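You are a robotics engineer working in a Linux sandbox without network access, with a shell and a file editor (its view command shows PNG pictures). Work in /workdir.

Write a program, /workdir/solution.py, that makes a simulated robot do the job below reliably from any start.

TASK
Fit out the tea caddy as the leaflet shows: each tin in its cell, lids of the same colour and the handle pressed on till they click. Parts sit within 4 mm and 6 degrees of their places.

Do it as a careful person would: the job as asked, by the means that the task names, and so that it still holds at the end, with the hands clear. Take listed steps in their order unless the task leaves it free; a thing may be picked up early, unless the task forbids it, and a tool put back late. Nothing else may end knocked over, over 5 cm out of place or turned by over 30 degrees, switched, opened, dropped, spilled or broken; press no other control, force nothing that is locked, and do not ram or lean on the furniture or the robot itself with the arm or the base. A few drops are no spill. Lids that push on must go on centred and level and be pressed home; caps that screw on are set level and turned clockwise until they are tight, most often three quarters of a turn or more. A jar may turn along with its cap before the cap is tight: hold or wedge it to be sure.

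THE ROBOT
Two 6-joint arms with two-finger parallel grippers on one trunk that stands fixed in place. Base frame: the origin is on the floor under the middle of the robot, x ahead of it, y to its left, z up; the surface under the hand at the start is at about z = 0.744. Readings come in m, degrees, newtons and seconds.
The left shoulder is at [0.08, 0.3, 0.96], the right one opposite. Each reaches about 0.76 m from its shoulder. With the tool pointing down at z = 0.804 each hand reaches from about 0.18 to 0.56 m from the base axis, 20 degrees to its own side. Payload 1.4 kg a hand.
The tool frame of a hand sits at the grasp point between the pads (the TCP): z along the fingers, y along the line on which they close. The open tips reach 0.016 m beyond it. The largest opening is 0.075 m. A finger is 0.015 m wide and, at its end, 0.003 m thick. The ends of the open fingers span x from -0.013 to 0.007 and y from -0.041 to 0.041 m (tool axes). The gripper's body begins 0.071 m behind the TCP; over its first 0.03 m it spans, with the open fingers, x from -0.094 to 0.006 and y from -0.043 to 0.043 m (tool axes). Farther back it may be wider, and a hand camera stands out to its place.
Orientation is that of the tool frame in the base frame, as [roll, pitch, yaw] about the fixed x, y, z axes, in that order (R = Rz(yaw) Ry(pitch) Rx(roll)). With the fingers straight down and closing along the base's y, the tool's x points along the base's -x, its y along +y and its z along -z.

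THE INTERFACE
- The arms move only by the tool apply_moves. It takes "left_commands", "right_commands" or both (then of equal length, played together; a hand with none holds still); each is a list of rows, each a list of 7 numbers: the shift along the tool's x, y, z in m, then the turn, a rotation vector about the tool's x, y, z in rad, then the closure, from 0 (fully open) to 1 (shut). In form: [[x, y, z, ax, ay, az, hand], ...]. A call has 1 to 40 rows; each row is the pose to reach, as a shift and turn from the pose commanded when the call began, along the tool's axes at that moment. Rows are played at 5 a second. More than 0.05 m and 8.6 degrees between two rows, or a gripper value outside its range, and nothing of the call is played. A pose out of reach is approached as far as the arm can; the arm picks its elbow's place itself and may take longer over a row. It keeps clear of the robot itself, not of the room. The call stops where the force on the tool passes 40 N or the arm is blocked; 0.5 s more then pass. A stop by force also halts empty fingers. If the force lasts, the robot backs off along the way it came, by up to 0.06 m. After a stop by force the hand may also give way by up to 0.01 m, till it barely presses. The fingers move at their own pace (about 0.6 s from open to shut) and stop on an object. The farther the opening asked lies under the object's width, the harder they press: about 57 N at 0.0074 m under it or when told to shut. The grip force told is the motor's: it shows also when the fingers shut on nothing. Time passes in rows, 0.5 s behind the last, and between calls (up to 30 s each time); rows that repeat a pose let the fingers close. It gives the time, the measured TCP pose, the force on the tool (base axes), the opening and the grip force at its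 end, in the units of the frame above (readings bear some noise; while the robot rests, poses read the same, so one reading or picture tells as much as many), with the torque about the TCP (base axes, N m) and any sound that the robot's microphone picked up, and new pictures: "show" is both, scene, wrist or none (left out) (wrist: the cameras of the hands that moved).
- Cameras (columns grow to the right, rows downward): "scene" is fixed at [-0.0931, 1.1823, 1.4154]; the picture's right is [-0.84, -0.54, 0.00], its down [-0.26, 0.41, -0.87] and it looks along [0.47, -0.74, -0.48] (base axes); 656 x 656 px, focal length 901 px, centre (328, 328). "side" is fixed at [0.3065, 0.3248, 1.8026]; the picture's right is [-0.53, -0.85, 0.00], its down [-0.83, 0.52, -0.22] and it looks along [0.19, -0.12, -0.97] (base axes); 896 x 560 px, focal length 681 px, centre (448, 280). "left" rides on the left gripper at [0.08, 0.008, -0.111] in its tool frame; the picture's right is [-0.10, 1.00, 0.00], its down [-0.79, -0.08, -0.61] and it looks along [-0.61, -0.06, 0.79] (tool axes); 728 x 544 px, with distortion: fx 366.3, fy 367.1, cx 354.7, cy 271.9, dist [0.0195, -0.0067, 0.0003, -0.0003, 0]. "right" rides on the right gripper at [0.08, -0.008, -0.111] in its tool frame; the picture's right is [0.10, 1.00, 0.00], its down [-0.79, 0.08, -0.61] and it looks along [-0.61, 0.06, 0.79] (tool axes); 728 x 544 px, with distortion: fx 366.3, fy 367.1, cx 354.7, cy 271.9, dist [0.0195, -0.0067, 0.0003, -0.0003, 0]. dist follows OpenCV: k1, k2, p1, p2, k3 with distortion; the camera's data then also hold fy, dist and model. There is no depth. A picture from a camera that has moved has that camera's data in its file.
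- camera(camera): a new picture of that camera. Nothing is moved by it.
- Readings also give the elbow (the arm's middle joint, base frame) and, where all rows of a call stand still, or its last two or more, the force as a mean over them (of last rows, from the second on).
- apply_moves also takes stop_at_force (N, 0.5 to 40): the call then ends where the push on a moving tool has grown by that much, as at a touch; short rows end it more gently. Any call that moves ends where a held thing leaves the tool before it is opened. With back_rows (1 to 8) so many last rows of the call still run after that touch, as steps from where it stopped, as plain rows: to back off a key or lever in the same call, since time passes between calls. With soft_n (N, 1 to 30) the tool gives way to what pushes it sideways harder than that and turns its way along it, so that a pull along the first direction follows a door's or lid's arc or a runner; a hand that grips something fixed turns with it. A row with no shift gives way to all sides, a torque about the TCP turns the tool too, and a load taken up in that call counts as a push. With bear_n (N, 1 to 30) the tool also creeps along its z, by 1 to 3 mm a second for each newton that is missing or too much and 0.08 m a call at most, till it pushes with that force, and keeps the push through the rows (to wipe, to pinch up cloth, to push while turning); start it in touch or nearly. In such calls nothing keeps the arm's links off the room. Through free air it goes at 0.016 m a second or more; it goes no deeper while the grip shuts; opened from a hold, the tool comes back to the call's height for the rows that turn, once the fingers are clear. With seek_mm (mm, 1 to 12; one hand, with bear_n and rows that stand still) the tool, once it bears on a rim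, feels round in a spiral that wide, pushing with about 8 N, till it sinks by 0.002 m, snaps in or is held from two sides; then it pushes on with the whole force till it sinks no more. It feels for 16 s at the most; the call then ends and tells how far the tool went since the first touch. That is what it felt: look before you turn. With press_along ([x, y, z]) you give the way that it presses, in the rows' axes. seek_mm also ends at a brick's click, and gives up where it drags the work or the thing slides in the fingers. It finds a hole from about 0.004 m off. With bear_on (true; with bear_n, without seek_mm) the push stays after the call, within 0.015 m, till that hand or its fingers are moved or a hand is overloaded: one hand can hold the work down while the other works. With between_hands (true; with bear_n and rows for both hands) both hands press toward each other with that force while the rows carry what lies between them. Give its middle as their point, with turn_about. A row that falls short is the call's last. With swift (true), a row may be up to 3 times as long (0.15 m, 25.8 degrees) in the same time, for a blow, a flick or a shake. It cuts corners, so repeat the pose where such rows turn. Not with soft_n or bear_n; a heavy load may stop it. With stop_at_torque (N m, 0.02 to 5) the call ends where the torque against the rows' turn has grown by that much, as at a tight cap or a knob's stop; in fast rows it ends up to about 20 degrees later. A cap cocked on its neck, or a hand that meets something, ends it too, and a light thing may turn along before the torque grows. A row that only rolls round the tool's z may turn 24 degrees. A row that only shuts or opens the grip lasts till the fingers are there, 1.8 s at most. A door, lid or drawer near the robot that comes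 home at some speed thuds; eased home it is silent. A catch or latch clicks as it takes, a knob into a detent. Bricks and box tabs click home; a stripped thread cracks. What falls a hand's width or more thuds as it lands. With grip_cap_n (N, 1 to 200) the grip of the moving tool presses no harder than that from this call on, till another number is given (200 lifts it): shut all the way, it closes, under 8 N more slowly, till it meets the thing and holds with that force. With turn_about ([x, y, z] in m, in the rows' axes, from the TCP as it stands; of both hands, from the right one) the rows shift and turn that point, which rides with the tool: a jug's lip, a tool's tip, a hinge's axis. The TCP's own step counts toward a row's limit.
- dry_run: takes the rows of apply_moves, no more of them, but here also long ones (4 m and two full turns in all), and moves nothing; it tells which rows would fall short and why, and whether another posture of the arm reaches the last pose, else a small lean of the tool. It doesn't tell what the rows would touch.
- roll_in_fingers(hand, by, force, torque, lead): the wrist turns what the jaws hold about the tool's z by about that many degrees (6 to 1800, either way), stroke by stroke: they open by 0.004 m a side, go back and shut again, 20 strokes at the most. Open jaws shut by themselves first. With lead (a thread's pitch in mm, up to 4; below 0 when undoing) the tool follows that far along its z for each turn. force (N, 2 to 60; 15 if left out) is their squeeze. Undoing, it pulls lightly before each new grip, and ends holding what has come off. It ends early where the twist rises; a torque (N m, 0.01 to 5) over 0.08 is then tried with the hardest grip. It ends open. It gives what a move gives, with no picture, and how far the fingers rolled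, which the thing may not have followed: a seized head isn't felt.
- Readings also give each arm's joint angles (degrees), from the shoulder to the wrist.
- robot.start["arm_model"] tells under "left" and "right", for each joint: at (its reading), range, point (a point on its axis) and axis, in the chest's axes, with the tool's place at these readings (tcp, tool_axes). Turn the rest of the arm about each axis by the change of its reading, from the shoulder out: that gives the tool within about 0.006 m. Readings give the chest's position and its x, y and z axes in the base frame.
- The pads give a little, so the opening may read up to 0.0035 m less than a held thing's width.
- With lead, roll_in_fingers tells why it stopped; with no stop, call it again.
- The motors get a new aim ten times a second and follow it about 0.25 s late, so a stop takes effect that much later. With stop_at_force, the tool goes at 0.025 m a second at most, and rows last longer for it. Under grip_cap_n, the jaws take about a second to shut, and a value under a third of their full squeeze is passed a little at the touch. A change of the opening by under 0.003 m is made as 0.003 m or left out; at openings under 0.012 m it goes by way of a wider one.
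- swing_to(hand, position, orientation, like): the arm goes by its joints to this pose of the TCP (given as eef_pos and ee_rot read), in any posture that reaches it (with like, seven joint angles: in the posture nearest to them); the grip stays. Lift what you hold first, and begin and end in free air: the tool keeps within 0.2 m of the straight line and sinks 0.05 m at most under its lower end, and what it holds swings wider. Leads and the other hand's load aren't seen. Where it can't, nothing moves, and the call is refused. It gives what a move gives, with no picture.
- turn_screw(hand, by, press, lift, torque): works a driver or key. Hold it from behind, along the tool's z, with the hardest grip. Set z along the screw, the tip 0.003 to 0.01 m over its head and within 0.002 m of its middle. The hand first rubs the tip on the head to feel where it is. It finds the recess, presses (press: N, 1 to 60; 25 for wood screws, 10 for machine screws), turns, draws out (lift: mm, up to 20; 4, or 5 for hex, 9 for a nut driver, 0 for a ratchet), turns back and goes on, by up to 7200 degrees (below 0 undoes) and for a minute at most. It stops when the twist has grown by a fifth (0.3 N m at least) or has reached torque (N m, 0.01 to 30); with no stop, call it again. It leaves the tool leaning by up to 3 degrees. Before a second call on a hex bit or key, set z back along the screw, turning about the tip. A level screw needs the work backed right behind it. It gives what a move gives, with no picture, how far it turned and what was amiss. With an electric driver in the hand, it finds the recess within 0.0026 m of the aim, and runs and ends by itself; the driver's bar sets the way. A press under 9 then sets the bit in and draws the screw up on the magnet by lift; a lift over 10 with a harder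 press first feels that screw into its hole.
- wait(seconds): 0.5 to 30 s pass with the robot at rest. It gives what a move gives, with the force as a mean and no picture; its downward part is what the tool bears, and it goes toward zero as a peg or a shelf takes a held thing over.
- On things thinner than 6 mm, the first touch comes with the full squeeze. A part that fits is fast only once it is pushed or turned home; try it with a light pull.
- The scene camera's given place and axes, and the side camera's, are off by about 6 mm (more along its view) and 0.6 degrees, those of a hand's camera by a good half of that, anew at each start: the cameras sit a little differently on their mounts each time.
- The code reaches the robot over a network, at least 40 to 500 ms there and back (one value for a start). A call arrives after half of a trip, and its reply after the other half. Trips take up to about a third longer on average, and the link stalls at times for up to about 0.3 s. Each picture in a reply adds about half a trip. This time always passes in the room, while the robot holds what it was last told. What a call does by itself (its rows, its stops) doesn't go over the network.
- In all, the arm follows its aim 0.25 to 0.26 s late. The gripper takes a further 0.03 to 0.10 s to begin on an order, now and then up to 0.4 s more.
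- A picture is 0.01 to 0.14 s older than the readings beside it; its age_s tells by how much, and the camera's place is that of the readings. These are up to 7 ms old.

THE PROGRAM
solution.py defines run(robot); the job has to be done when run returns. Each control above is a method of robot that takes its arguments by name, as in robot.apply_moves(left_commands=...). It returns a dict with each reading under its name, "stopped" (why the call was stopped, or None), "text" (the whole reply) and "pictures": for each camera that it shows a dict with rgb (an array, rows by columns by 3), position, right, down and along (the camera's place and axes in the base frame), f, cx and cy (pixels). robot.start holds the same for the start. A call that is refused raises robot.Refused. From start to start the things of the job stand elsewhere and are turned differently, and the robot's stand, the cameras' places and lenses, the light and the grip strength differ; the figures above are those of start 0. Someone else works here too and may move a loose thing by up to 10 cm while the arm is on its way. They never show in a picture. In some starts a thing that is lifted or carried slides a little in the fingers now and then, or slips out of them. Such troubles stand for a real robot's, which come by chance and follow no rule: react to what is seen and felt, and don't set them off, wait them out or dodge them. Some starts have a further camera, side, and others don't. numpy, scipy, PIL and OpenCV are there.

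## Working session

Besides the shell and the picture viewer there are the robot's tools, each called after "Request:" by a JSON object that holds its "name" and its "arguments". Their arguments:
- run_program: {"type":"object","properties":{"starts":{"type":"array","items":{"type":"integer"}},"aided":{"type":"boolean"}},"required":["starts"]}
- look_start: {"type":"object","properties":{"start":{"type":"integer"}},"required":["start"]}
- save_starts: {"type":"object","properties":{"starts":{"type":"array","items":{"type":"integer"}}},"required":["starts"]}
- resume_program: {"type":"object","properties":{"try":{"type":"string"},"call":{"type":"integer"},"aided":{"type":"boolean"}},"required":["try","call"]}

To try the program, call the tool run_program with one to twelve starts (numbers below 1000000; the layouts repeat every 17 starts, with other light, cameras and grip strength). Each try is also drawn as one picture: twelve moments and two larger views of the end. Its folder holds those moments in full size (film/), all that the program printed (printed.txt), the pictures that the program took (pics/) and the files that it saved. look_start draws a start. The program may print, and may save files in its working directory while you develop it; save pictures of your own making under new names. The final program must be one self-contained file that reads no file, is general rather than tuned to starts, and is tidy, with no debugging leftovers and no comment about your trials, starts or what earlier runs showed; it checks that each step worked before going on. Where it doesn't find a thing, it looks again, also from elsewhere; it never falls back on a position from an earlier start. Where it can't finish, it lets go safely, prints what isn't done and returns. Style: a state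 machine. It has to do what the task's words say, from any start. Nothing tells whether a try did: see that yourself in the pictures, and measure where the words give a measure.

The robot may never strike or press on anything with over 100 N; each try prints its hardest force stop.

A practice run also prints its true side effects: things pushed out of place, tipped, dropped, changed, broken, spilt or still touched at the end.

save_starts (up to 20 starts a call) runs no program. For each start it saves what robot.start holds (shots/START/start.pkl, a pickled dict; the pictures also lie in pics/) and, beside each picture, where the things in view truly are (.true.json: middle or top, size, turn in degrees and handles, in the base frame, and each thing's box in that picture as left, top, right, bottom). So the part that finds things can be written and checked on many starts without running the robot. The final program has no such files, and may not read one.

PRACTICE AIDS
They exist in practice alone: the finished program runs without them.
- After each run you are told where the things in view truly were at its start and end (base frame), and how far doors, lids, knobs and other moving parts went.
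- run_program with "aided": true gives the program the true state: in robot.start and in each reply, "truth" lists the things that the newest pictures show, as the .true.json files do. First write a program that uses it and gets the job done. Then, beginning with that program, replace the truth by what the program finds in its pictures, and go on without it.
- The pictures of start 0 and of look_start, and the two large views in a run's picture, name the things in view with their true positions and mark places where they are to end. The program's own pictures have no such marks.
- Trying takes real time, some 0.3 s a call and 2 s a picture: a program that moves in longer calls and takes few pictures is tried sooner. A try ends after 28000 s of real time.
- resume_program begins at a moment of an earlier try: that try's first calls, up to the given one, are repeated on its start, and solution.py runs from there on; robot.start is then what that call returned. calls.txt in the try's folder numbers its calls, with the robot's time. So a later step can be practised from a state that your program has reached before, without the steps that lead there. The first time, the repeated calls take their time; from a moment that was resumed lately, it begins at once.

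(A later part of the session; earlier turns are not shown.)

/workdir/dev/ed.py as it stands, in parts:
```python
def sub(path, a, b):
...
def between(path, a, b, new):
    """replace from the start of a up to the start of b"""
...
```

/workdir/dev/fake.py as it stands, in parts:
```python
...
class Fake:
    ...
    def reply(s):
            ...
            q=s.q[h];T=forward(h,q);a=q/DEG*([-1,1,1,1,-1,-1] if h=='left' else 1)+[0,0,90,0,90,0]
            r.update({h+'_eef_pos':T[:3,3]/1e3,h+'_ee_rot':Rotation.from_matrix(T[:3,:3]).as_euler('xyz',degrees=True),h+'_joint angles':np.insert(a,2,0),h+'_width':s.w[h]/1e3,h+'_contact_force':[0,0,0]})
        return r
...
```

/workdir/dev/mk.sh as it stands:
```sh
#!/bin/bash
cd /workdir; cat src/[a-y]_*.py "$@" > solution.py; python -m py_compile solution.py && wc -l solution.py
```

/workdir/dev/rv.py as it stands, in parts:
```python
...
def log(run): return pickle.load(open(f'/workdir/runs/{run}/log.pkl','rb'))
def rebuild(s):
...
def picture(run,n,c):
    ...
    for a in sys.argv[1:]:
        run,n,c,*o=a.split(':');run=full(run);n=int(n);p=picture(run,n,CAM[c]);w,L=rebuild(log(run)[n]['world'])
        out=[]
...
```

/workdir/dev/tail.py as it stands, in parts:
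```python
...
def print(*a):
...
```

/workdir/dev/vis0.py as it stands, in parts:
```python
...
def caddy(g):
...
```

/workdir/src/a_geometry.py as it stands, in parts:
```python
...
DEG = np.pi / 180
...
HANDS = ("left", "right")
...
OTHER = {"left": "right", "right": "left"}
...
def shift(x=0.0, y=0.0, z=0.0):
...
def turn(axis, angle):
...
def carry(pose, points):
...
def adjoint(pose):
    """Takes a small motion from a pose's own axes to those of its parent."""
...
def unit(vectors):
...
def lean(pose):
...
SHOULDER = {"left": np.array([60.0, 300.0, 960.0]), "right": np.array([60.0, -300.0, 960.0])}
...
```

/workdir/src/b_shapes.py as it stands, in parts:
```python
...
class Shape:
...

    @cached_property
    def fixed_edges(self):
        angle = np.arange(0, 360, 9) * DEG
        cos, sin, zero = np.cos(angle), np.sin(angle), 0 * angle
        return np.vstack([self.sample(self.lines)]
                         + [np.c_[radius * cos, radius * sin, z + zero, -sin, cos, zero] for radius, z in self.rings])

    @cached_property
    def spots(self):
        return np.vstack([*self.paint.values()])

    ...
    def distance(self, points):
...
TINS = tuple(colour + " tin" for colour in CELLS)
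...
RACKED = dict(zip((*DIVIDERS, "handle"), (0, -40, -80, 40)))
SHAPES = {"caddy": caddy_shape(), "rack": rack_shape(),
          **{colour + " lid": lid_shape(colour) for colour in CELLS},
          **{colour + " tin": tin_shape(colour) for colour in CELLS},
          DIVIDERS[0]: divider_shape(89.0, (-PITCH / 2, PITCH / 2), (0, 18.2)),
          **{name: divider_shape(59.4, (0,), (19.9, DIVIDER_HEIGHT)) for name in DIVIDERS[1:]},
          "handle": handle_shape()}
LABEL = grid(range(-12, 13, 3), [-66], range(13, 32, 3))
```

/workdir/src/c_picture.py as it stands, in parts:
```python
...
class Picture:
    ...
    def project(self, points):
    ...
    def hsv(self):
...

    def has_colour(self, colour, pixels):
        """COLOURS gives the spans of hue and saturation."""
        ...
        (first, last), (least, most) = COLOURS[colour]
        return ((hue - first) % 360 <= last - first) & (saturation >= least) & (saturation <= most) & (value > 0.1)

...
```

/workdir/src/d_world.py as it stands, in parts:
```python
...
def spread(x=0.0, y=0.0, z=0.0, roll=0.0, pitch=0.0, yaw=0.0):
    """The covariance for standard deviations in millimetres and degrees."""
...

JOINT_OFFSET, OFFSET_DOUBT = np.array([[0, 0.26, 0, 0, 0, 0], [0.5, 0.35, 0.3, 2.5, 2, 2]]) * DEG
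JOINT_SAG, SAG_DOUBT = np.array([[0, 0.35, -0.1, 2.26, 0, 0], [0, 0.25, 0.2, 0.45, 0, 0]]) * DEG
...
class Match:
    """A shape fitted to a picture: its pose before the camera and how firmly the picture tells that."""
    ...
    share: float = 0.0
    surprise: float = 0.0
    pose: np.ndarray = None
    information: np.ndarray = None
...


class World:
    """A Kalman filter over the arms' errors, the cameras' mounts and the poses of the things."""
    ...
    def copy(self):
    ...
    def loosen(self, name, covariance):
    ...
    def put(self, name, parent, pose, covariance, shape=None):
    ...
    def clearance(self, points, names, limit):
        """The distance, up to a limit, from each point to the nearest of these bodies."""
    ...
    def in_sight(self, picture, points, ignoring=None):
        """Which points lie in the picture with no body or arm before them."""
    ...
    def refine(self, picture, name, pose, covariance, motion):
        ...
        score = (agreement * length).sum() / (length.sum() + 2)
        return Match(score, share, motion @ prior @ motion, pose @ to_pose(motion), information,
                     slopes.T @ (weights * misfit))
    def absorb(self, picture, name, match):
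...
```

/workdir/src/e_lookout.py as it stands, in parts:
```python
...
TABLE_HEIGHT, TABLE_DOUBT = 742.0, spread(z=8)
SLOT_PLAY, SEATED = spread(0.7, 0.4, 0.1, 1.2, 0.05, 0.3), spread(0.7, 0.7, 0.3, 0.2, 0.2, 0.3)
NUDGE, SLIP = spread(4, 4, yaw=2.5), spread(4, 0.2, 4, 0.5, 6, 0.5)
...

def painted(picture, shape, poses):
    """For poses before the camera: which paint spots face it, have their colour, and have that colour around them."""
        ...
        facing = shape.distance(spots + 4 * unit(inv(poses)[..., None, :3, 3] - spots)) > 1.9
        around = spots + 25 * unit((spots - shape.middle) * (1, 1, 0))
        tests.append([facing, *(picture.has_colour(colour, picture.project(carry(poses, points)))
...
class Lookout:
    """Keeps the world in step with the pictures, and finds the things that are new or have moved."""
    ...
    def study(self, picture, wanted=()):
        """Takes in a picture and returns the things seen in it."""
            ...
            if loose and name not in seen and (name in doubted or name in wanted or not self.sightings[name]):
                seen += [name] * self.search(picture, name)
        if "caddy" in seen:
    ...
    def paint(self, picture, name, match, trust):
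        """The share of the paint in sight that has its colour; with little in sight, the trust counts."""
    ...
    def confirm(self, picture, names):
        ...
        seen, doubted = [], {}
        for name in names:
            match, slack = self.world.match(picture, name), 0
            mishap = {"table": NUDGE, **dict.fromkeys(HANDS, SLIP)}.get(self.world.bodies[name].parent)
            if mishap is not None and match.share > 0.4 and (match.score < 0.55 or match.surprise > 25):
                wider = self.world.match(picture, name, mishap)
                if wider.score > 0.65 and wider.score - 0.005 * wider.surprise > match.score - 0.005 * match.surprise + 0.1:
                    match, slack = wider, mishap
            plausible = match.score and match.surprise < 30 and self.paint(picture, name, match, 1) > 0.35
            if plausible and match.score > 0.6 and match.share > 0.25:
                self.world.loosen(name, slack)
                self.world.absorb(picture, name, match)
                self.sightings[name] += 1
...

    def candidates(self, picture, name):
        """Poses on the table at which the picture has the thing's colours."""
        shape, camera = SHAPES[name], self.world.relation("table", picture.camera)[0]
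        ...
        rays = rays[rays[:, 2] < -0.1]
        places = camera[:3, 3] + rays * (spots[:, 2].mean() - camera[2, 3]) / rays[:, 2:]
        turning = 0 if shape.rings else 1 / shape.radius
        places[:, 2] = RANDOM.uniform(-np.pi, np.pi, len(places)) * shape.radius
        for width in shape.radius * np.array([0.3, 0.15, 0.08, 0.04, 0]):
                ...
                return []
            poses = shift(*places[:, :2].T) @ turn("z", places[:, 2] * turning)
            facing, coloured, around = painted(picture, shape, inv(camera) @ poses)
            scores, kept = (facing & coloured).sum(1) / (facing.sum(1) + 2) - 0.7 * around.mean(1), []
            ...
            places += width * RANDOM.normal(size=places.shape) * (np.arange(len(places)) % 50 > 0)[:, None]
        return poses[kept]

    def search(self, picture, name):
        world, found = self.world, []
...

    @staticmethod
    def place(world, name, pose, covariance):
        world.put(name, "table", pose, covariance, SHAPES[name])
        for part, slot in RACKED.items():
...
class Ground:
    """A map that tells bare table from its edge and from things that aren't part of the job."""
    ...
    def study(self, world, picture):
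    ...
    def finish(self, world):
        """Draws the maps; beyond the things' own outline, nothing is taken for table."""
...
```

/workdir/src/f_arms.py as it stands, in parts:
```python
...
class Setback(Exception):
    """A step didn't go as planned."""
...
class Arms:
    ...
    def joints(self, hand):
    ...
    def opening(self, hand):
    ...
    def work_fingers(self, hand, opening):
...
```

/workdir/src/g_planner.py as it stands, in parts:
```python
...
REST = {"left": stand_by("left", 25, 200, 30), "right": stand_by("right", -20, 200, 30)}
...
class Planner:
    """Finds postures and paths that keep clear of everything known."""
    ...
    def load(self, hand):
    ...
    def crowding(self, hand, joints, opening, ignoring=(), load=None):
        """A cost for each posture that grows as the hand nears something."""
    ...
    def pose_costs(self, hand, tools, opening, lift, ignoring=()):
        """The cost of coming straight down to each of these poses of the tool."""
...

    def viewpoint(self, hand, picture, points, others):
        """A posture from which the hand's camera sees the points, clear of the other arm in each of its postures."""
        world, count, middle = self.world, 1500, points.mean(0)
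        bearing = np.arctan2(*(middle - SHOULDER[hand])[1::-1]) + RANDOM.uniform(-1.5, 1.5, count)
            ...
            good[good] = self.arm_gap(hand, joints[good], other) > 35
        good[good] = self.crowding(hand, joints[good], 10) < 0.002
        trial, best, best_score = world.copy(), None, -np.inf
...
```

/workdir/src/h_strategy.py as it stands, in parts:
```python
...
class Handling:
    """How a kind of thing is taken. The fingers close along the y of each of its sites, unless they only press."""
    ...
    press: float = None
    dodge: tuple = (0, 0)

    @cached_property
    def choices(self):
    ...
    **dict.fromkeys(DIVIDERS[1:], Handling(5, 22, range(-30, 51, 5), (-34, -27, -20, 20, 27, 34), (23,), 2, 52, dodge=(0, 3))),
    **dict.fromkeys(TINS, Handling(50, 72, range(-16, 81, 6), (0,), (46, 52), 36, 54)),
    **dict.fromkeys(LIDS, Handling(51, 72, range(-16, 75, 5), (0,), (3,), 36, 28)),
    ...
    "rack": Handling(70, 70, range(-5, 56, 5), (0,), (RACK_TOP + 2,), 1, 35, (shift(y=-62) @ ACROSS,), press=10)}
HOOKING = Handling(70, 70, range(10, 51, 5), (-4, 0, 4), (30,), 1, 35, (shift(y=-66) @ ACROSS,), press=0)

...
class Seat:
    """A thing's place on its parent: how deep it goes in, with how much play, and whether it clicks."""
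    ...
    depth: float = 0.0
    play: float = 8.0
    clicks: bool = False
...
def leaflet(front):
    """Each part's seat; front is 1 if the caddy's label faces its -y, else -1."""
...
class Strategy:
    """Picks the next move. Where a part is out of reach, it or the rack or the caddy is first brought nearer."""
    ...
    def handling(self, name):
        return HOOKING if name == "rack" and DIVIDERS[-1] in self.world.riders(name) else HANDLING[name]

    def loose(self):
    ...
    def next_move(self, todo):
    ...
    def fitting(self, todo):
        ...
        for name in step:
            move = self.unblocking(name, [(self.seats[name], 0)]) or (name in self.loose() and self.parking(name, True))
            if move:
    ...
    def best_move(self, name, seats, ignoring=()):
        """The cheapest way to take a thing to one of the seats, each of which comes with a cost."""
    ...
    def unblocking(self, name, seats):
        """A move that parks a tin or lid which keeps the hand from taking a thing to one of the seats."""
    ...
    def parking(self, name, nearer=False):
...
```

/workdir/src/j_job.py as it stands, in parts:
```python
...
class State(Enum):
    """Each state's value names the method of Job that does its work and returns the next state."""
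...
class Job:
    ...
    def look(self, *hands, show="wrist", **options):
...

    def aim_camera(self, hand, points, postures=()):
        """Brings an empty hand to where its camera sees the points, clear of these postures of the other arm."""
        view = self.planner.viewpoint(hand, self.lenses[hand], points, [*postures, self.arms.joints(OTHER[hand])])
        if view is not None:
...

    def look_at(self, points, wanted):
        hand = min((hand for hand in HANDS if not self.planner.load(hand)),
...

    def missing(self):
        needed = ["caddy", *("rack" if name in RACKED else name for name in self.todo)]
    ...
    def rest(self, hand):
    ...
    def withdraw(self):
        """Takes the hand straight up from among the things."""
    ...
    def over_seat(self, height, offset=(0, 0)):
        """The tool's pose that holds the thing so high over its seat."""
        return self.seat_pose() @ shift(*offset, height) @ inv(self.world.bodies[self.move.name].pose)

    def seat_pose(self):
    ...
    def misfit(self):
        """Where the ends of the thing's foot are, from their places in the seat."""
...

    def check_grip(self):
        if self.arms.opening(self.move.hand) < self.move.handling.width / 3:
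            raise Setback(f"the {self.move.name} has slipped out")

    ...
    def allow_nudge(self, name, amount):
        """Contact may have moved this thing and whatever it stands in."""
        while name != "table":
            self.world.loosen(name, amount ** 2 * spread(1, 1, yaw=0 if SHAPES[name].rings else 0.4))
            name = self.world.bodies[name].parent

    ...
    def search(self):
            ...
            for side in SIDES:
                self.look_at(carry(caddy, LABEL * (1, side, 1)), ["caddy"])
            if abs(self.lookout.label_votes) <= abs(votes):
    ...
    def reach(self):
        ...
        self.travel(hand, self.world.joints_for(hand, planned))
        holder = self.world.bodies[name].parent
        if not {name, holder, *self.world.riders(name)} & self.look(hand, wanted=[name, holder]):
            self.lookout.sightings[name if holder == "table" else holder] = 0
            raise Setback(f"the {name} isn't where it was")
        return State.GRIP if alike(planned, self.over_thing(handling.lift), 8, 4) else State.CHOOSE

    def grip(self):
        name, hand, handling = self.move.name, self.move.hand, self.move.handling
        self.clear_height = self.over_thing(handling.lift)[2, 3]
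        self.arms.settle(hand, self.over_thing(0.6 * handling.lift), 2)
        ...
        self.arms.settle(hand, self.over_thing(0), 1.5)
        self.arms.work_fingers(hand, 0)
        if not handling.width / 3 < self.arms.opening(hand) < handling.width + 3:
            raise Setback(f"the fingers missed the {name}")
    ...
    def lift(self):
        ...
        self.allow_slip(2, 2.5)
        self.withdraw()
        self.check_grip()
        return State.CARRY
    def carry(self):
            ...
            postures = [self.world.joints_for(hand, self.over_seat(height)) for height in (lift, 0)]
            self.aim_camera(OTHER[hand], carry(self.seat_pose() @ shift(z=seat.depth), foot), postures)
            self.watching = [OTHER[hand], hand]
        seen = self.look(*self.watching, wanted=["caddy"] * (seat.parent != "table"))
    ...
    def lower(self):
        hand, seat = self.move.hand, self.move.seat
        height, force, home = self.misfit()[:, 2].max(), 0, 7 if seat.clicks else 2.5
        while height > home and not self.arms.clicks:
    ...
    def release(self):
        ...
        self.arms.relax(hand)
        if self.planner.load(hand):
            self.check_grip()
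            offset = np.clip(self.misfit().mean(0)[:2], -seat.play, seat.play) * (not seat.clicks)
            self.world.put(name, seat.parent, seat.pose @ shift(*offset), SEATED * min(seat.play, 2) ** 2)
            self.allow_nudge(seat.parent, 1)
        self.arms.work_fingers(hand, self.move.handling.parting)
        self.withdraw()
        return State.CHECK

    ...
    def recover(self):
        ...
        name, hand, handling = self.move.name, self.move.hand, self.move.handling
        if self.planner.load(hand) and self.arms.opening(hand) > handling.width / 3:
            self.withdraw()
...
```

View /workdir/v/a.png

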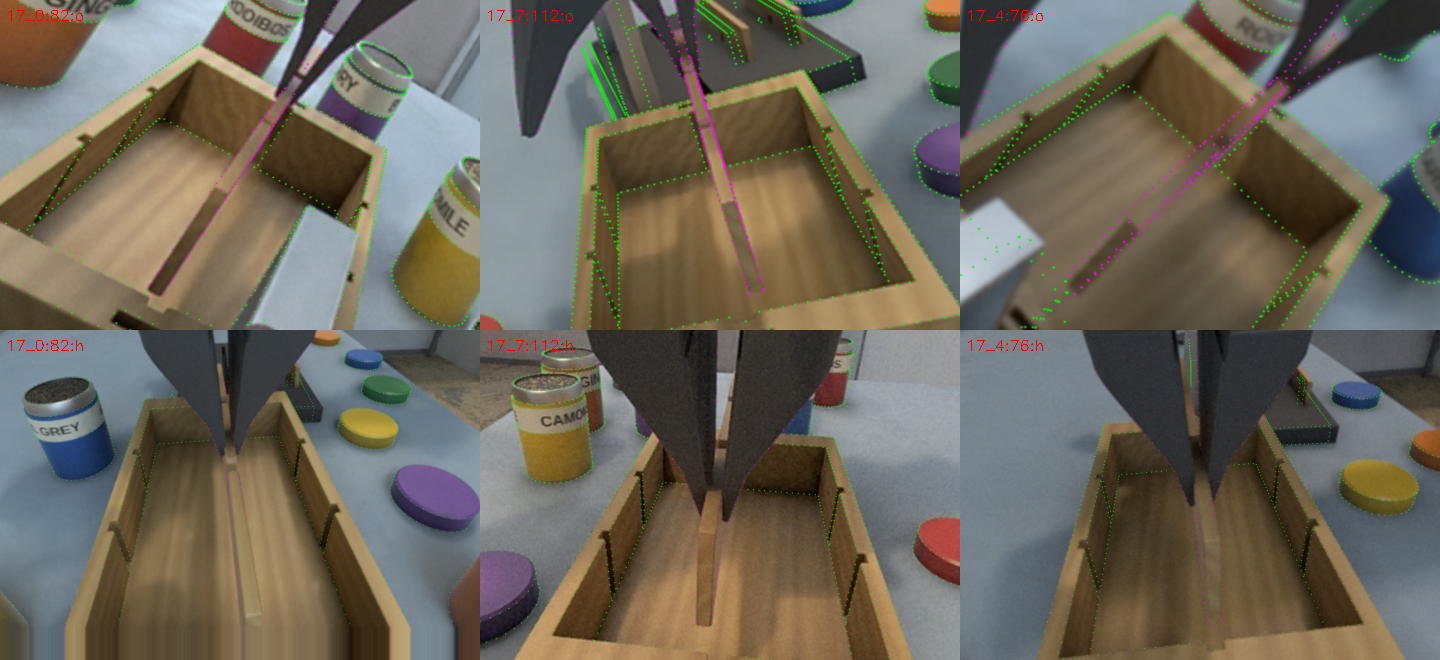

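```bash
cd /workdir && export OMP_NUM_THREADS=1 && sed -i "s/run=full(run);n=int(n);p=picture/run=full(run);n=next(e['n'] for e in log(run)[int(n):] if 'world' in e and CAM[c] in e['r']['pictures']);p=picture/" dev/rv.py && python dev/rv.py 17_7:44:l 17_0:2195:l:0 17_0:2179:l:0 17_29:1391:l >/dev/null
```

```text
(no output)
```

View /workdir/v/a.png

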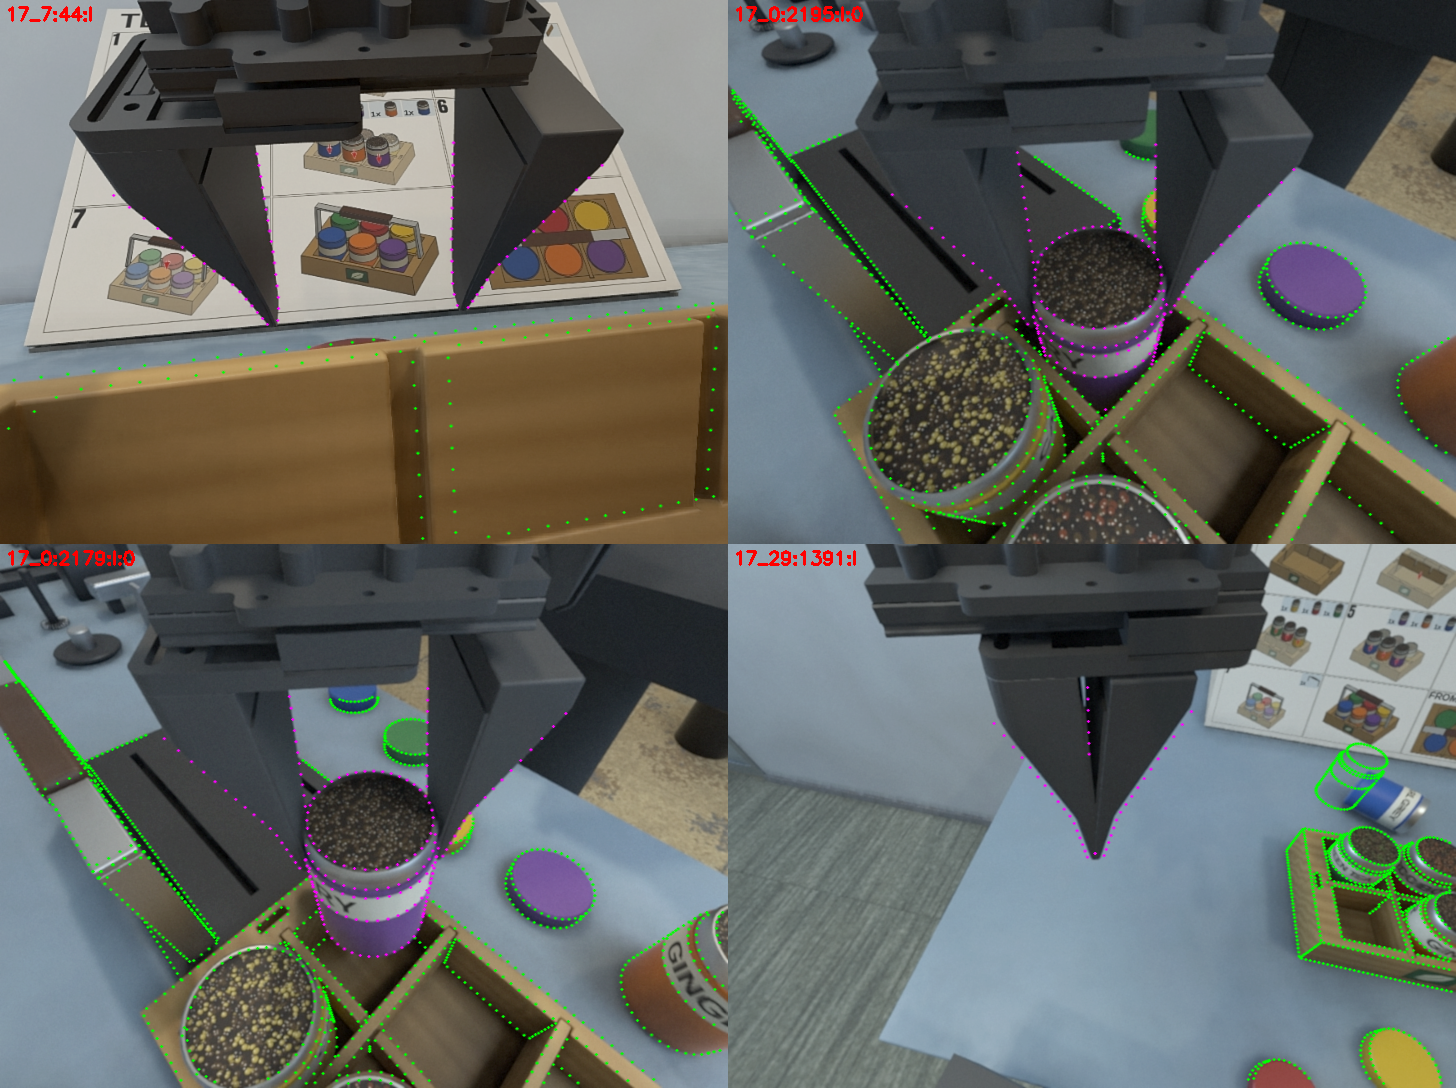

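```bash
cd /workdir && export OMP_NUM_THREADS=1 && cat > /tmp/a.py <<'E'
import sys; sys.path.insert(0,'/workdir/dev')
from rv import *
for run,n,c,h in (('017_start0',2485,'purple',0),('017_start29',1387,'blue',0),('017_start33',1502,'yellow',0),('017_start7',1209,'blue',0)):
    Lg=log(run);h=Lg[n]['parents'][c+' tin'];T=Lg[n]['poses'][h];print(run[9:],h,'x',T[:3,0],'y',T[:3,1])
    for e in Lg[n:n+5]:
        t=[t for t in e['r'].get('truth') or [] if t['name']==c+' tea tin']
        if t and e['n']!=n+3: print('  ',e['n'],e['r']['time_s'],e['r'][h+'_width'],t[0]['centre'],t[0]['tilt'])
E
python /tmp/a.py; python dev/replay.py 17_0:2070:9 17_0:2174:9 17_8:1975:9 17_8:1941:9 17_7:1135:12 17_29:1360:6
```

```text
0 left x [-0.87  0.5  -0.04] y [0.5  0.87 0.  ]
   2485 5480.2 0.0489 [0.312, 0.107, 0.779] 0
   2486 5483.0 0.0 [0.305, 0.096, 0.779] 0
   2487 5483.8 0.0 [0.305, 0.096, 0.779] 0
   2489 5487.8 0.0 [0.305, 0.096, 0.779] 0
29 left x [-0.78  0.33 -0.53] y [ 0.39  0.92 -0.01]
   1387 3359.4 0.0483 [0.593, 0.175, 0.77] 0
   1388 3362.2 0.0 [0.576, 0.13, 0.759] 90
   1389 3363.0 0.0 [0.576, 0.13, 0.759] 90
   1391 3367.7 0.0 [0.576, 0.13, 0.759] 90
33 left x [0.17 0.97 0.17] y [ 0.98 -0.18  0.  ]
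   1502 3220.3 0.0491 [0.46, 0.265, 0.768] 0
   1503 3223.0 0.0 [0.455, 0.263, 0.767] 0
   1504 3223.8 0.0 [0.455, 0.263, 0.767] 0
   1506 3229.5 0.0 [0.455, 0.263, 0.767] 0
7 left x [-0.94  0.07 -0.34] y [ 0.07  1.   -0.  ]
   1209 3296.0 0.0488 [0.592, 0.257, 0.769] 0
   1210 3299.2 0.0 [0.591, 0.235, 0.769] 0
   1211 3300.3 0.0 [0.591, 0.235, 0.769] 0
   1213 3305.6 0.0 [0.591, 0.235, 0.769] 0
0@2073 yellow ti n7 err [ 1.1   0.66  0.7  -0.04] sd [0.28 0.27 0.24 0.47] steps [0.07 0.04 0.06]
0@2177 purple ti n9 err [ 0.44 -0.53  2.09 -0.88] sd [0.25 0.23 0.43 1.23] steps [0.11 0.16 0.15]
8@1978 blue tin n9 err [ 0.75 -0.5   2.73  0.04] sd [0.32 0.22 0.29 0.7 ] steps [0.02 0.04 0.07]
8@1944 yellow ti n7 err [ 1.48 -0.95  0.6  -0.46] sd [0.34 0.27 0.3  0.44] steps [0.05 0.02 0.1 ]
7@1138 yellow ti n12 err [ 1.2  -0.89  0.89  0.11] sd [0.36 0.17 0.22 0.34] steps [0.02 0.01 0.01]
29@1363 orange ti n6 err [ 0.03 -1.04 -0.02  0.02] sd [0.31 0.29 0.17 0.4 ] steps [0.04 0.05 0.03]
```

```bash
cd /workdir && export OMP_NUM_THREADS=1 && cat > /tmp/e.py <<'E'
import sys; sys.path.insert(0,'/workdir/dev')
from ed import *
# ---- world
sub(D,'''JOINT_OFFSET, OFFSET_DOUBT =''','''def level(pose, covariance):
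    """A covariance that is given in level axes, in those of a body with this pose."""
    axes = adjoint(inv(pose) @ shift(*pose[:3, 3]))
    return axes @ covariance @ axes.T


JOINT_OFFSET, OFFSET_DOUBT =''')
sub(D,'''    surprise: float = 0.0
''','''    extent: float = 0.0
    surprise: float = 0.0
''')
sub(D,'return Match(score, share, motion @ prior','return Match(score, share, length.sum(), motion @ prior')
sub(B,'''LABEL = grid''','''TOPPLED = shift(z=25.2) @ turn("y", 90 * DEG) @ shift(z=-20)
LABEL = grid''')
# ---- lookout
between(E,'''        for name in names:
            match, slack =''','''                self.world.loosen(name, slack)''','''        for name in names:
            body, match, slack = self.world.bodies[name], self.world.match(picture, name), 0
            mishap = SLIP if body.parent in HANDS else level(body.pose, NUDGE) * (body.parent == "table")
            if mishap.any() and (match.share > 0.4 or match.extent > 60) and (match.score < 0.55 or match.surprise > 25):
                wider = self.world.match(picture, name, mishap)
                if wider.score > 0.65 and wider.score - 0.005 * wider.surprise > match.score - 0.005 * match.surprise + 0.1:
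                    match, slack = wider, mishap
            plausible = match.score and match.surprise < 30 and self.paint(picture, name, match, 1) > 0.35
            enough = 0.45 if body.parent in HANDS and match.share > 0.6 else 0.58
            if plausible and match.score > enough and (match.share > 0.25 or match.extent > 35):
''')
between(E,'''    def search(self, picture, name):''','''    @staticmethod
    def place''','''    def search(self, picture, name, fallen):
        world, found = self.world, []
        poses = [(pose, 4 * (not SHAPES[name].rings)) for pose in self.candidates(picture, name)]
        if fallen and name in TINS:
            poses += [(pose @ turn("z", yaw * DEG) @ TOPPLED, 8) for pose, _ in poses[:2] for yaw in range(0, 360, 20)]
        for pose, yaw in poses:
            if name == "caddy" and name in world.bodies and pose[:3, 0] @ world.pose(name)[:3, 0] < 0:
                pose = pose @ turn("z", np.pi)
            trial = world.copy()
            self.place(trial, name, pose, spread(5, 5, yaw=yaw))
            match = trial.match(picture, name)
            if match.score > 0.68 and (match.share > 0.55 or match.extent > 90) and self.paint(picture, name, match, 0) > 0.55:
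                trial.absorb(picture, name, match)
                riders = [trial.match(picture, part) for part in trial.riders(name)]
                score = np.mean([rider.score for rider in (match, *riders) if rider.share > 0.4 or rider is match])
                if score > 0.6:
                    found.append((score, pose, yaw, match))
        if found:
            _, pose, yaw, match = max(found, key=lambda entry: entry[0])
            self.place(world, name, pose, spread(60, 60, yaw=6 * yaw))
            world.absorb(picture, name, match)
            self.sightings[name] = 1
        return bool(found)

''')
sub(E,'self.search(picture, name)','self.search(picture, name, name in wanted)')
sub(E,'world.put(name, "table", pose, covariance, SHAPES[name])','world.put(name, "table", pose, level(pose, covariance), SHAPES[name])')
# ---- planner
sub(G,'''    def viewpoint(self, hand, picture, points, others):
        """A posture from which the hand's camera sees the points, clear of the other arm in each of its postures."""''',
'''    def viewpoint(self, hand, picture, points, axis, others):
        """A posture from which the camera sees the points about along the axis, clear of the other arm's postures."""''')
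sub(G,'count, middle = self.world, 1500,','count, middle = self.world, 3000,')
between(G,'''        good[good] = self.crowding(hand, joints[good], 10)''',None,'''        views = middle - carry(tools[good], [world.bodies[picture.camera].pose[:3, 3]])[:, 0]
        merits = np.minimum(np.abs(unit(views) @ axis), 0.75) - distance[good] / 1000
        order = np.argsort(-merits)[:300]
        order = order[self.crowding(hand, joints[good][order], 10) < 0.004][:50]
        trial, best, best_score = world.copy(), None, -np.inf
        for posture, merit in zip(joints[good][order], merits[order]):
            trial.stance.update({hand: (posture, 0), OTHER[hand]: (others[0], 0)})
            score = merit + 1.5 * trial.in_sight(picture, points).mean()
            if score > best_score:
                best, best_score = posture, score
        return best
''')
# ---- strategy
sub(H,'''HOOKING = ''','''RIGHTING = Handling(50, 68, range(-130, 131, 10), (0,), (30, 40), 36, 54, squeeze=46)
HOOKING = ''')
sub(H,'(46, 52), 36, 54)','(46, 52), 36, 54, squeeze=46)')
sub(H,'''    dodge: tuple = (0, 0)
''','''    dodge: tuple = (0, 0)
    squeeze: float = 0.0
''')
sub(H,'''        return HOOKING if name''','''        if name in TINS and lean(self.world.pose(name)) > 45 * DEG:
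            return RIGHTING
        return HOOKING if name''')
sub(H,'''(name in self.loose() and self.parking(name, True))''','''(name in self.loose() and self.fetching(name))''')
sub(H,'''    def spots(self''','''    def fetching(self, name):
        """A move that brings a thing nearer; a toppled tin is stood up, or laid down so that it can be."""
        if self.handling(name) is not RIGHTING:
            return self.parking(name, True)
        beds = []
        for (spot, cost), hand in product(self.spots(name), HANDS):
            way = (SHOULDER[hand] - spot.pose[:3, 3])[:2]
            if norm(way) < 400:
                beds.append((Seat("table", spot.pose @ turn("z", np.arctan2(way[1], way[0])) @ shift(-15) @ TOPPLED), cost))
        return self.parking(name) or self.best_move(name, beds) or self.unblocking(name, beds)

    def spots(self''')
# ---- job
sub(J,'def aim_camera(self, hand, points, postures=()):','def aim_camera(self, hand, points, axis, postures=()):')
sub(J,'self.lenses[hand], points, [*postures','self.lenses[hand], points, axis, [*postures')
between(J,'''    def look_at(self''','''    def missing(''','''    def look_at(self, points, wanted, axis=(0, 0, 1)):
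        hand = min((hand for hand in HANDS if not self.planner.load(hand)),
                   key=lambda hand: norm(points.mean(0) - SHOULDER[hand]))
        if not self.planner.load(OTHER[hand]):
            self.rest(OTHER[hand])
        self.aim_camera(hand, points, axis)
        return self.look(hand, OTHER[hand], show="both", wanted=wanted)

''')
sub(J,'LABEL * (1, side, 1)), ["caddy"])','LABEL * (1, side, 1)), ["caddy"], caddy[:3, 1])')
sub(J,'shift(z=seat.depth), foot), postures)','shift(z=seat.depth), foot),\n                            self.seat_pose()[:3, 1], postures)')
between(J,'''        holder = self.world.bodies[name].parent''','''            self.lookout.sightings[name if''','''        holder = self.world.bodies[name].parent
        signs = {name, holder, *self.world.riders(name)}
        seen = signs & self.look(hand, wanted=signs)
        if not seen:
            self.aim_camera(OTHER[hand], carry(self.world.pose(name), SHAPES[name].spots), (0, 0, 1))
            seen = signs & self.look(OTHER[hand], hand, show="both", wanted=signs)
            self.rest(OTHER[hand])
        if not seen and self.world.match(self.lenses[hand], name).share > 0.3:
''')
sub(J,'''        self.arms.work_fingers(hand, 0)
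        if not handling.width / 3 < self.arms.opening(hand) < handling.width + 3:''','''        self.arms.work_fingers(hand, handling.squeeze)
        if not self.holding() or self.arms.opening(hand) > handling.width + 3:''')
between(J,'''    def check_grip(self):''','''            raise Setback(f"the {self.move.name} has slipped''','''    def holding(self):
        hand = self.move.hand
        return self.arms.opening(hand) > self.move.handling.width / 3 and self.arms.reply[hand + "_grasp_force"] > 4

    def check_grip(self):
        if not self.holding():
''')
sub(J,'if self.planner.load(hand) and self.arms.opening(hand) > handling.width / 3:','if self.planner.load(hand) and self.holding():')
sub(J,'return self.seat_pose() @ shift(*offset, height) @ inv','return shift(z=height) @ self.seat_pose() @ shift(*offset) @ inv')
sub(J,'7 if seat.clicks else 2.5','7 if seat.clicks else 2 + 2 * seat.play')
sub(J,'''            self.world.loosen(name, amount ** 2 * spread(1, 1, yaw=0 if SHAPES[name].rings else 0.4))
            name = self.world.bodies[name].parent''','''            body = self.world.bodies[name]
            self.world.loosen(name, level(body.pose, amount ** 2 * spread(1, 1, yaw=0.4)))
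            name = body.parent''')
between(J,'''            offset = np.clip(self.misfit()''','''            self.allow_nudge(seat.parent, 1)''','''            self.world.put(name, seat.parent, seat.pose, level(seat.pose, spread(*[0.6 * seat.play] * 2) + SEATED))
''')
sub(E,'spread(0.7, 0.7, 0.3, 0.2, 0.2, 0.3)','spread(0, 0, 0.3, 0.3, 0.3, 0.3)')
sub(H,'play: float = 8.0','play: float = 5.0')
between(J,'''        if self.planner.load(hand):
            self.world.put(name, self.origin''','''        self.withdraw()
        return State.CHOOSE''','''        if self.planner.load(hand):
            self.lookout.sightings[name] = 0
            if name in RACKED:
                self.world.put(name, self.origin.parent, self.origin.pose, SLOT_PLAY)
                return State.FINISH
            self.world.put(name, "table", shift(*self.world.pose(name)[:2, 3]), NUDGE)
        self.arms.work_fingers(hand, max(self.arms.opening(hand), handling.parting))
''')
E
python /tmp/e.py && dev/mk.sh dev/tail.py && python dev/replay.py 17_0:2070:9 17_0:2174:9 17_8:1975:9 17_7:1135:12; cat > /tmp/a.py <<'E'
import sys; sys.path.insert(0,'/workdir/dev')
from rv import *
run='017_start29'
for c in ('left','right','scene'):
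    w,L=rebuild(log(run)[1391]['world']);t=time.time();s=L.study(picture(run,1391,c),['blue tin']);P=w.pose('blue tin');print(c,'blue tin' in s,carry(P,[(0,0,35)]),P[:3,2],round(time.time()-t,1))
    if c=='left': W=w
G=Ground();G.views,G.votes=pickle.load(open(f'runs/{run}/map.pkl','rb'));G.finish(rebuild(log(run)[8]['world'])[0]);S=Strategy(Planner(W,G));S.arranged=True;S.seats=leaflet(1 if W.bodies['green tin'].pose[1,3]>0 else -1)
for k in range(3):
    t=time.time();m=S.next_move(['blue tin']);print(m and (m.name,m.hand,m.seat.parent,m.seat.pose[:3,2:].T.ravel(),m.cost),round(time.time()-t,1))
    if not m or m.seat.parent!='table': break
    W.put(m.name,'table',m.seat.pose,spread())
w=World({h:(REST[h],8) for h in HANDS});L=Lookout(w);S=Strategy(Planner(w,Ground()))
for r in (280,350,420,490,560,630):
    o=''
    for yaw in range(0,360,20):
        L.place(w,'blue tin',shift(60+r*.6,300+r*.8)@turn('z',.927+yaw*DEG)@TOPPLED,spread())
        m=S.best_move('blue tin',[(Seat('table',shift(60+d*.6,300+d*.8)),0) for d in (300,400,500)])
        o+=str(min(9,int(m.cost))) if m else '+' if np.isfinite(S.planner.pose_costs('left',w.pose('blue tin')@RIGHTING.grips,68,54)).any() else '.'
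    print(r,o)
E
python /tmp/a.py
```

```text
2110 solution.py
0@2073 yellow ti n7 err [ 1.14  0.68  0.71 -0.03] sd [0.25 0.23 0.23 0.47] steps [0.08 0.05 0.08]
0@2177 purple ti n9 err [ 0.4  -0.5   2.1  -0.88] sd [0.24 0.26 0.45 1.22] steps [0.11 0.17 0.16]
8@1978 blue tin n9 err [ 0.76 -0.5   2.76  0.04] sd [0.32 0.22 0.28 0.7 ] steps [0.02 0.03 0.07]
7@1138 yellow ti n12 err [ 1.16 -0.9   0.8   0.11] sd [0.3  0.17 0.23 0.34] steps [0.01 0.01 0.01]
left False [[592.97 175.37 768.79]] [0. 0. 1.] 1.1
right False [[592.97 175.37 768.82]] [0. 0. 1.] 0.9
scene True [[575.12 132.69 759.  ]] [-0.35 -0.94  0.  ] 1.5
('blue tin', 'left', 'caddy', array([ 0. ,  0. ,  1. , 59.2, 29.6,  6. ]), np.float64(1.6479204374611975)) 0.1
280 64311111++21111134
350 ++431111111111134+
420 +++4311111111134++
490 ++++41111111114+++
560 +++++111111111++++
630 ++++++1111111+++++
```

```bash
cd /workdir && export OMP_NUM_THREADS=1 && cat > /tmp/a.py <<'E'
import sys; sys.path.insert(0,'/workdir/dev')
from rv import *
run='017_start29';n='blue tin'
for c in ('left','right'):
    w,L=rebuild(log(run)[1391]['world']);p=picture(run,1391,c);L.study(p);print([P[:2,3] for P in L.candidates(p,n)])
    L.place(w,n,shift(581,145)@turn('z',-110*DEG)@TOPPLED,spread(5,5,yaw=8));m=w.match(p,n);print(m.score,m.share,m.extent,L.paint(p,n,m,0))
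    u=p.project(carry(m.pose,SHAPES[n].spots))[painted(p,SHAPES[n],m.pose)[0]].round().astype(int);print(np.percentile(p.hsv[u[:,1],u[:,0]],[10,50,90],axis=0).T.ravel())
E
python /tmp/a.py
```

```text
[array([604.66, 131.49])]
0.6085689927212294 1.0 69.26666184723564 0.84
[219.71 220.87 222.81   0.6    0.71   0.76   0.29   0.54   0.6 ]
[array([ 358.08, -225.54])]Traceback (most recent call last):
    m, n = a.shape[-2:]
    ^^^^
ValueError: not enough values to unpack (expected 2, got 0)

During handling of the above exception, another exception occurred:

Traceback (most recent call last):
  File "/tmp/a.py", line 6, in <module>
    L.place(w,n,shift(581,145)@turn('z',-110*DEG)@TOPPLED,spread(5,5,yaw=8));m=w.match(p,n);print(m.score,m.share,m.extent,L.paint(p,n,m,0))
                                                                                                                           ~~~~~~~^^^^^^^^^
  File "/workdir/src/e_lookout.py", line 66, in paint
    facing, coloured, _ = painted(picture, SHAPES[name], match.pose)
                          ~~~~~~~^^^^^^^^^^^^^^^^^^^^^^^^^^^^^^^^^^^
  File "/workdir/src/e_lookout.py", line 16, in painted
    facing = shape.distance(spots + 4 * unit(inv(poses)[..., None, :3, 3] - spots)) > 1.9
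                                             ~~~^^^^^^^
numpy.linalg.LinAlgError: 0-dimensional array given. Array must be at least two-dimensional
```

```bash
cd /workdir && export OMP_NUM_THREADS=1 && cat > /tmp/e.py <<'E'
import sys; sys.path.insert(0,'/workdir/dev')
from ed import *
sub(E,'def painted(picture, shape, poses):','def painted(picture, shape, poses, up=(0, 0, 1)):')
sub(E,'around = spots + 25 * unit((spots - shape.middle) * (1, 1, 0))','around = spots + 25 * unit((spots - shape.spots.mean(0)) * (1 - np.abs(up)))')
sub(E,'''    def candidates(self, picture, name):
        """Poses on the table at which the picture has the thing's colours."""''','''    def candidates(self, picture, name, rest):
        """Free places on the table at which the picture has the colours of the thing, if it rests so."""''')
sub(E,'(spots[:, 2].mean() - camera[2, 3])','(carry(rest, spots)[:, 2].mean() - camera[2, 3])')
sub(E,'''        turning = 0 if shape.rings else 1 / shape.radius
''','''        others = [other for other in self.world.riders("table") if other != name and self.sightings[other] > 1]
        places = places[self.world.clearance(carry(self.world.pose("table"), places * (1, 1, 0) + (0, 0, 3)), others, 9) > 5]
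        turning = 0 if shape.rings and not lean(rest) else 1 / shape.radius
''')
sub(E,'''turn("z", places[:, 2] * turning)
            facing, coloured, around = painted(picture, shape, inv(camera) @ poses)''','''turn("z", places[:, 2] * turning) @ rest
            facing, coloured, around = painted(picture, shape, inv(camera) @ poses, rest[2, :3])''')
sub(E,'        return poses[kept]\n','        return list(poses[kept])\n')
between(E,'''    def search(self, picture, name, fallen):''','''    @staticmethod
    def place''','''    def try_pose(self, picture, name, pose):
        """How well a thing and what it bears fit the picture near a pose on the table, that pose made good, and the match."""
        trial = self.world.copy()
        self.place(trial, name, pose, spread(5, 5, yaw=10 if lean(pose) > 0.1 else 4 * (not SHAPES[name].rings)))
        match = trial.match(picture, name)
        if not match.score or match.share < 0.55 and match.extent < 90 or self.paint(picture, name, match, 0) < 0.55:
            return 0, pose, match
        trial.absorb(picture, name, match)
        riders = [trial.match(picture, part) for part in trial.riders(name) if match.score > 0.6]
        score = np.mean([match.score, *(rider.score + 0.08 for rider in riders if rider.share > 0.4)])
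        return min(score, match.score), trial.bodies[name].pose, match

    def search(self, picture, name, fallen):
        poses = self.candidates(picture, name, np.eye(4))
        if name == "caddy" and name in self.world.bodies:
            poses = [pose @ turn("z", np.pi * (pose[:3, 0] @ self.world.pose(name)[:3, 0] < 0)) for pose in poses]
        if fallen and name in TINS:
            poses += [pose @ inv(TOPPLED) @ turn("z", yaw * DEG) @ TOPPLED
                      for pose in self.candidates(picture, name, TOPPLED)[:1] for yaw in range(0, 360, 20)]
        for keep in (2, 1):
            fits = sorted((self.try_pose(picture, name, pose) for pose in poses), key=lambda fit: -fit[0])
            poses = [pose for score, pose, _ in fits[:keep] if score > 0.4]
        if not poses or fits[0][0] < 0.68:
            return False
        self.place(self.world, name, poses[0], spread(60, 60, yaw=30 * (lean(poses[0]) > 0.1 or not SHAPES[name].rings)))
        self.world.absorb(picture, name, fits[0][2])
        self.sightings[name] = 1
        return True

''')
E
python /tmp/e.py && dev/mk.sh dev/tail.py && cat > /tmp/a.py <<'E'
import sys; sys.path.insert(0,'/workdir/dev')
from rv import *
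run='017_start29'
for c in ('left','left','right','scene'):
    w,L=rebuild(log(run)[1391]['world']);L.sightings=dict.fromkeys(SHAPES,3);t=time.time();s=L.study(picture(run,1391,c),['blue tin']);P=w.pose('blue tin');print(c,'blue tin' in s,carry(P,[(0,0,35)]),P[:3,2],round(time.time()-t,1))
E
python /tmp/a.py; python dev/fake.py 29 2>&1 | tail -3 | cut -c1-200
```

```text
2117 solution.py
left False [[592.97 175.37 768.79]] [0. 0. 1.] 1.1
left False [[592.97 175.37 768.79]] [0. 0. 1.] 1.2
right False [[592.97 175.37 768.82]] [0. 0. 1.] 0.9
scene False [[592.97 175.37 768.8 ]] [0. 0. 1.] 1.1
                                                                      ~~~~~~~~~~~~~~~^^^^^^^^^^^^^^^^^^^^^^^
KeyError: 'right_grasp_force'
```

```bash
cd /workdir && export OMP_NUM_THREADS=1 && sed -i "s/h+'_contact_force':\[0,0,0\]/h+'_contact_force':[0,0,0],h+'_grasp_force':30/" dev/fake.py && cat > /tmp/a.py <<'E'
import sys; sys.path.insert(0,'/workdir/dev')
from rv import *
run='017_start29';n='blue tin'
for c in ('left','scene'):
    w,L=rebuild(log(run)[1391]['world']);L.sightings=dict.fromkeys(SHAPES,3);p=picture(run,1391,c);L.study(p);C=L.candidates(p,n,TOPPLED);print([(carry(P,[(0,0,20)]),P[:2,2]) for P in C])
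    for P in C[:1]: print(np.array([L.try_pose(p,n,P@inv(TOPPLED)@turn('z',y*DEG)@TOPPLED)[0] for y in range(0,360,20)]))
    P=shift(581,145)@turn('z',-110*DEG)@TOPPLED
    for k in range(3): s,P,m=L.try_pose(p,n,P);print(round(s,2),round(m.share,2),carry(P,[(0,0,20)]),P[:2,2])
E
python /tmp/a.py
```

```text
[(array([[539.46, 166.16,  25.2 ]]), array([-0.89,  0.46])), (array([[565.67, 146.84,  25.2 ]]), array([ 1.  , -0.05])), (array([[582.23, 144.51,  25.2 ]]), array([-0.44, -0.9 ])), (array([[582.1 , 144.79,  25.2 ]]), array([0.48, 0.88]))]
[0.19 0.19 0.   0.38 0.   0.   0.   0.24 0.27 0.25 0.34 0.33 0.   0.   0.   0.   0.   0.17]
0.61 1.0 [[581.27 145.68  25.2 ]] [-0.34 -0.94]
0.61 1.0 [[581.28 145.77  25.2 ]] [-0.34 -0.94]
0.61 1.0 [[581.29 145.79  25.2 ]] [-0.34 -0.94]
[(array([[540.9 , 196.25,  25.2 ]]), array([ 0.88, -0.47])), (array([[563.63, 201.64,  25.2 ]]), array([-0.05,  1.  ])), (array([[560.11, 194.53,  25.2 ]]), array([ 0.04, -1.  ])), (array([[556.76, 161.14,  25.2 ]]), array([-0.85,  0.53]))]
[0.   0.   0.25 0.   0.22 0.   0.   0.   0.   0.   0.   0.37 0.38 0.29 0.27 0.   0.   0.  ]
0.67 1.0 [[580.3 146.8  25.2]] [-0.35 -0.94]
0.68 1.0 [[580.24 147.03  25.2 ]] [-0.35 -0.94]
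0.68 1.0 [[580.22 147.02  25.2 ]] [-0.35 -0.94]
```

```bash
cd /workdir && export OMP_NUM_THREADS=1 && cat > /tmp/e.py <<'E'
import sys; sys.path.insert(0,'/workdir/dev')
from ed import *
sub(E,'TOPPLED)[:1] for yaw in range(0, 360, 20)]','TOPPLED) for yaw in range(0, 360, 90)]')
sub(E,'fits[0][0] < 0.68:','fits[0][0] < (0.52 if lean(poses[0]) > 0.1 else 0.66):')
sub(E,'enough = 0.45 if body.parent in HANDS and match.share > 0.6 else 0.58','enough = 0.45 if (body.parent in HANDS or lean(body.pose) > 1) and match.share > 0.6 else 0.58')
sub(C,'''        return ((hue - first)''','''        if colour == "blue":
            least = np.clip(self.table_saturation + 0.2, least, 0.7)
        return ((hue - first)''')
sub(C,'''    def has_colour(self''','''    @cached_property
    def table_saturation(self):
        hue, saturation, _ = self.hsv[::8, ::8].reshape(-1, 3).T
        return np.median(np.r_[0, saturation[np.abs(hue - 215) < 20]])

    def has_colour(self''')
E
python /tmp/e.py && dev/mk.sh dev/tail.py && cat > /tmp/a.py <<'E'
import sys; sys.path.insert(0,'/workdir/dev')
from rv import *
run='017_start29'
for c in ('left','left','right','scene','scene'):
    w,L=rebuild(log(run)[1391]['world']);L.sightings=dict.fromkeys(SHAPES,3);t=time.time();p=picture(run,1391,c);s=L.study(p,['blue tin']);P=w.pose('blue tin');print(c,round(p.table_saturation,2),'blue tin' in s,carry(P,[(0,0,35)]),P[:3,2],round(time.time()-t,1))
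E
python /tmp/a.py; python dev/fake.py 29 2>&1 | tail -3 | cut -c1-200
```

```text
2124 solution.py
left 0.25 True [[576.17 131.7  758.99]] [-0.34 -0.94  0.  ] 1.3
left 0.25 True [[576.16 131.68 758.99]] [-0.34 -0.94  0.  ] 1.2
right 0.17 False [[592.97 175.37 768.82]] [0. 0. 1.] 0.9
scene 0.2 True [[574.95 133.04 759.  ]] [-0.35 -0.94  0.  ] 1.1
scene 0.2 True [[574.94 132.98 759.  ]] [-0.35 -0.94  0.  ] 1.0
The caddy is fitted out. | moves 17 setbacks 0
[335 739] PRINT The caddy is fitted out.
```

```bash
cd /workdir && sed -i "s/^            _snap()$/            _snap()\n            if _N[0] > 1200: raise RuntimeError('too many calls')/" dev/tail.py && dev/mk.sh dev/tail.py
```

```text
2125 solution.py
```

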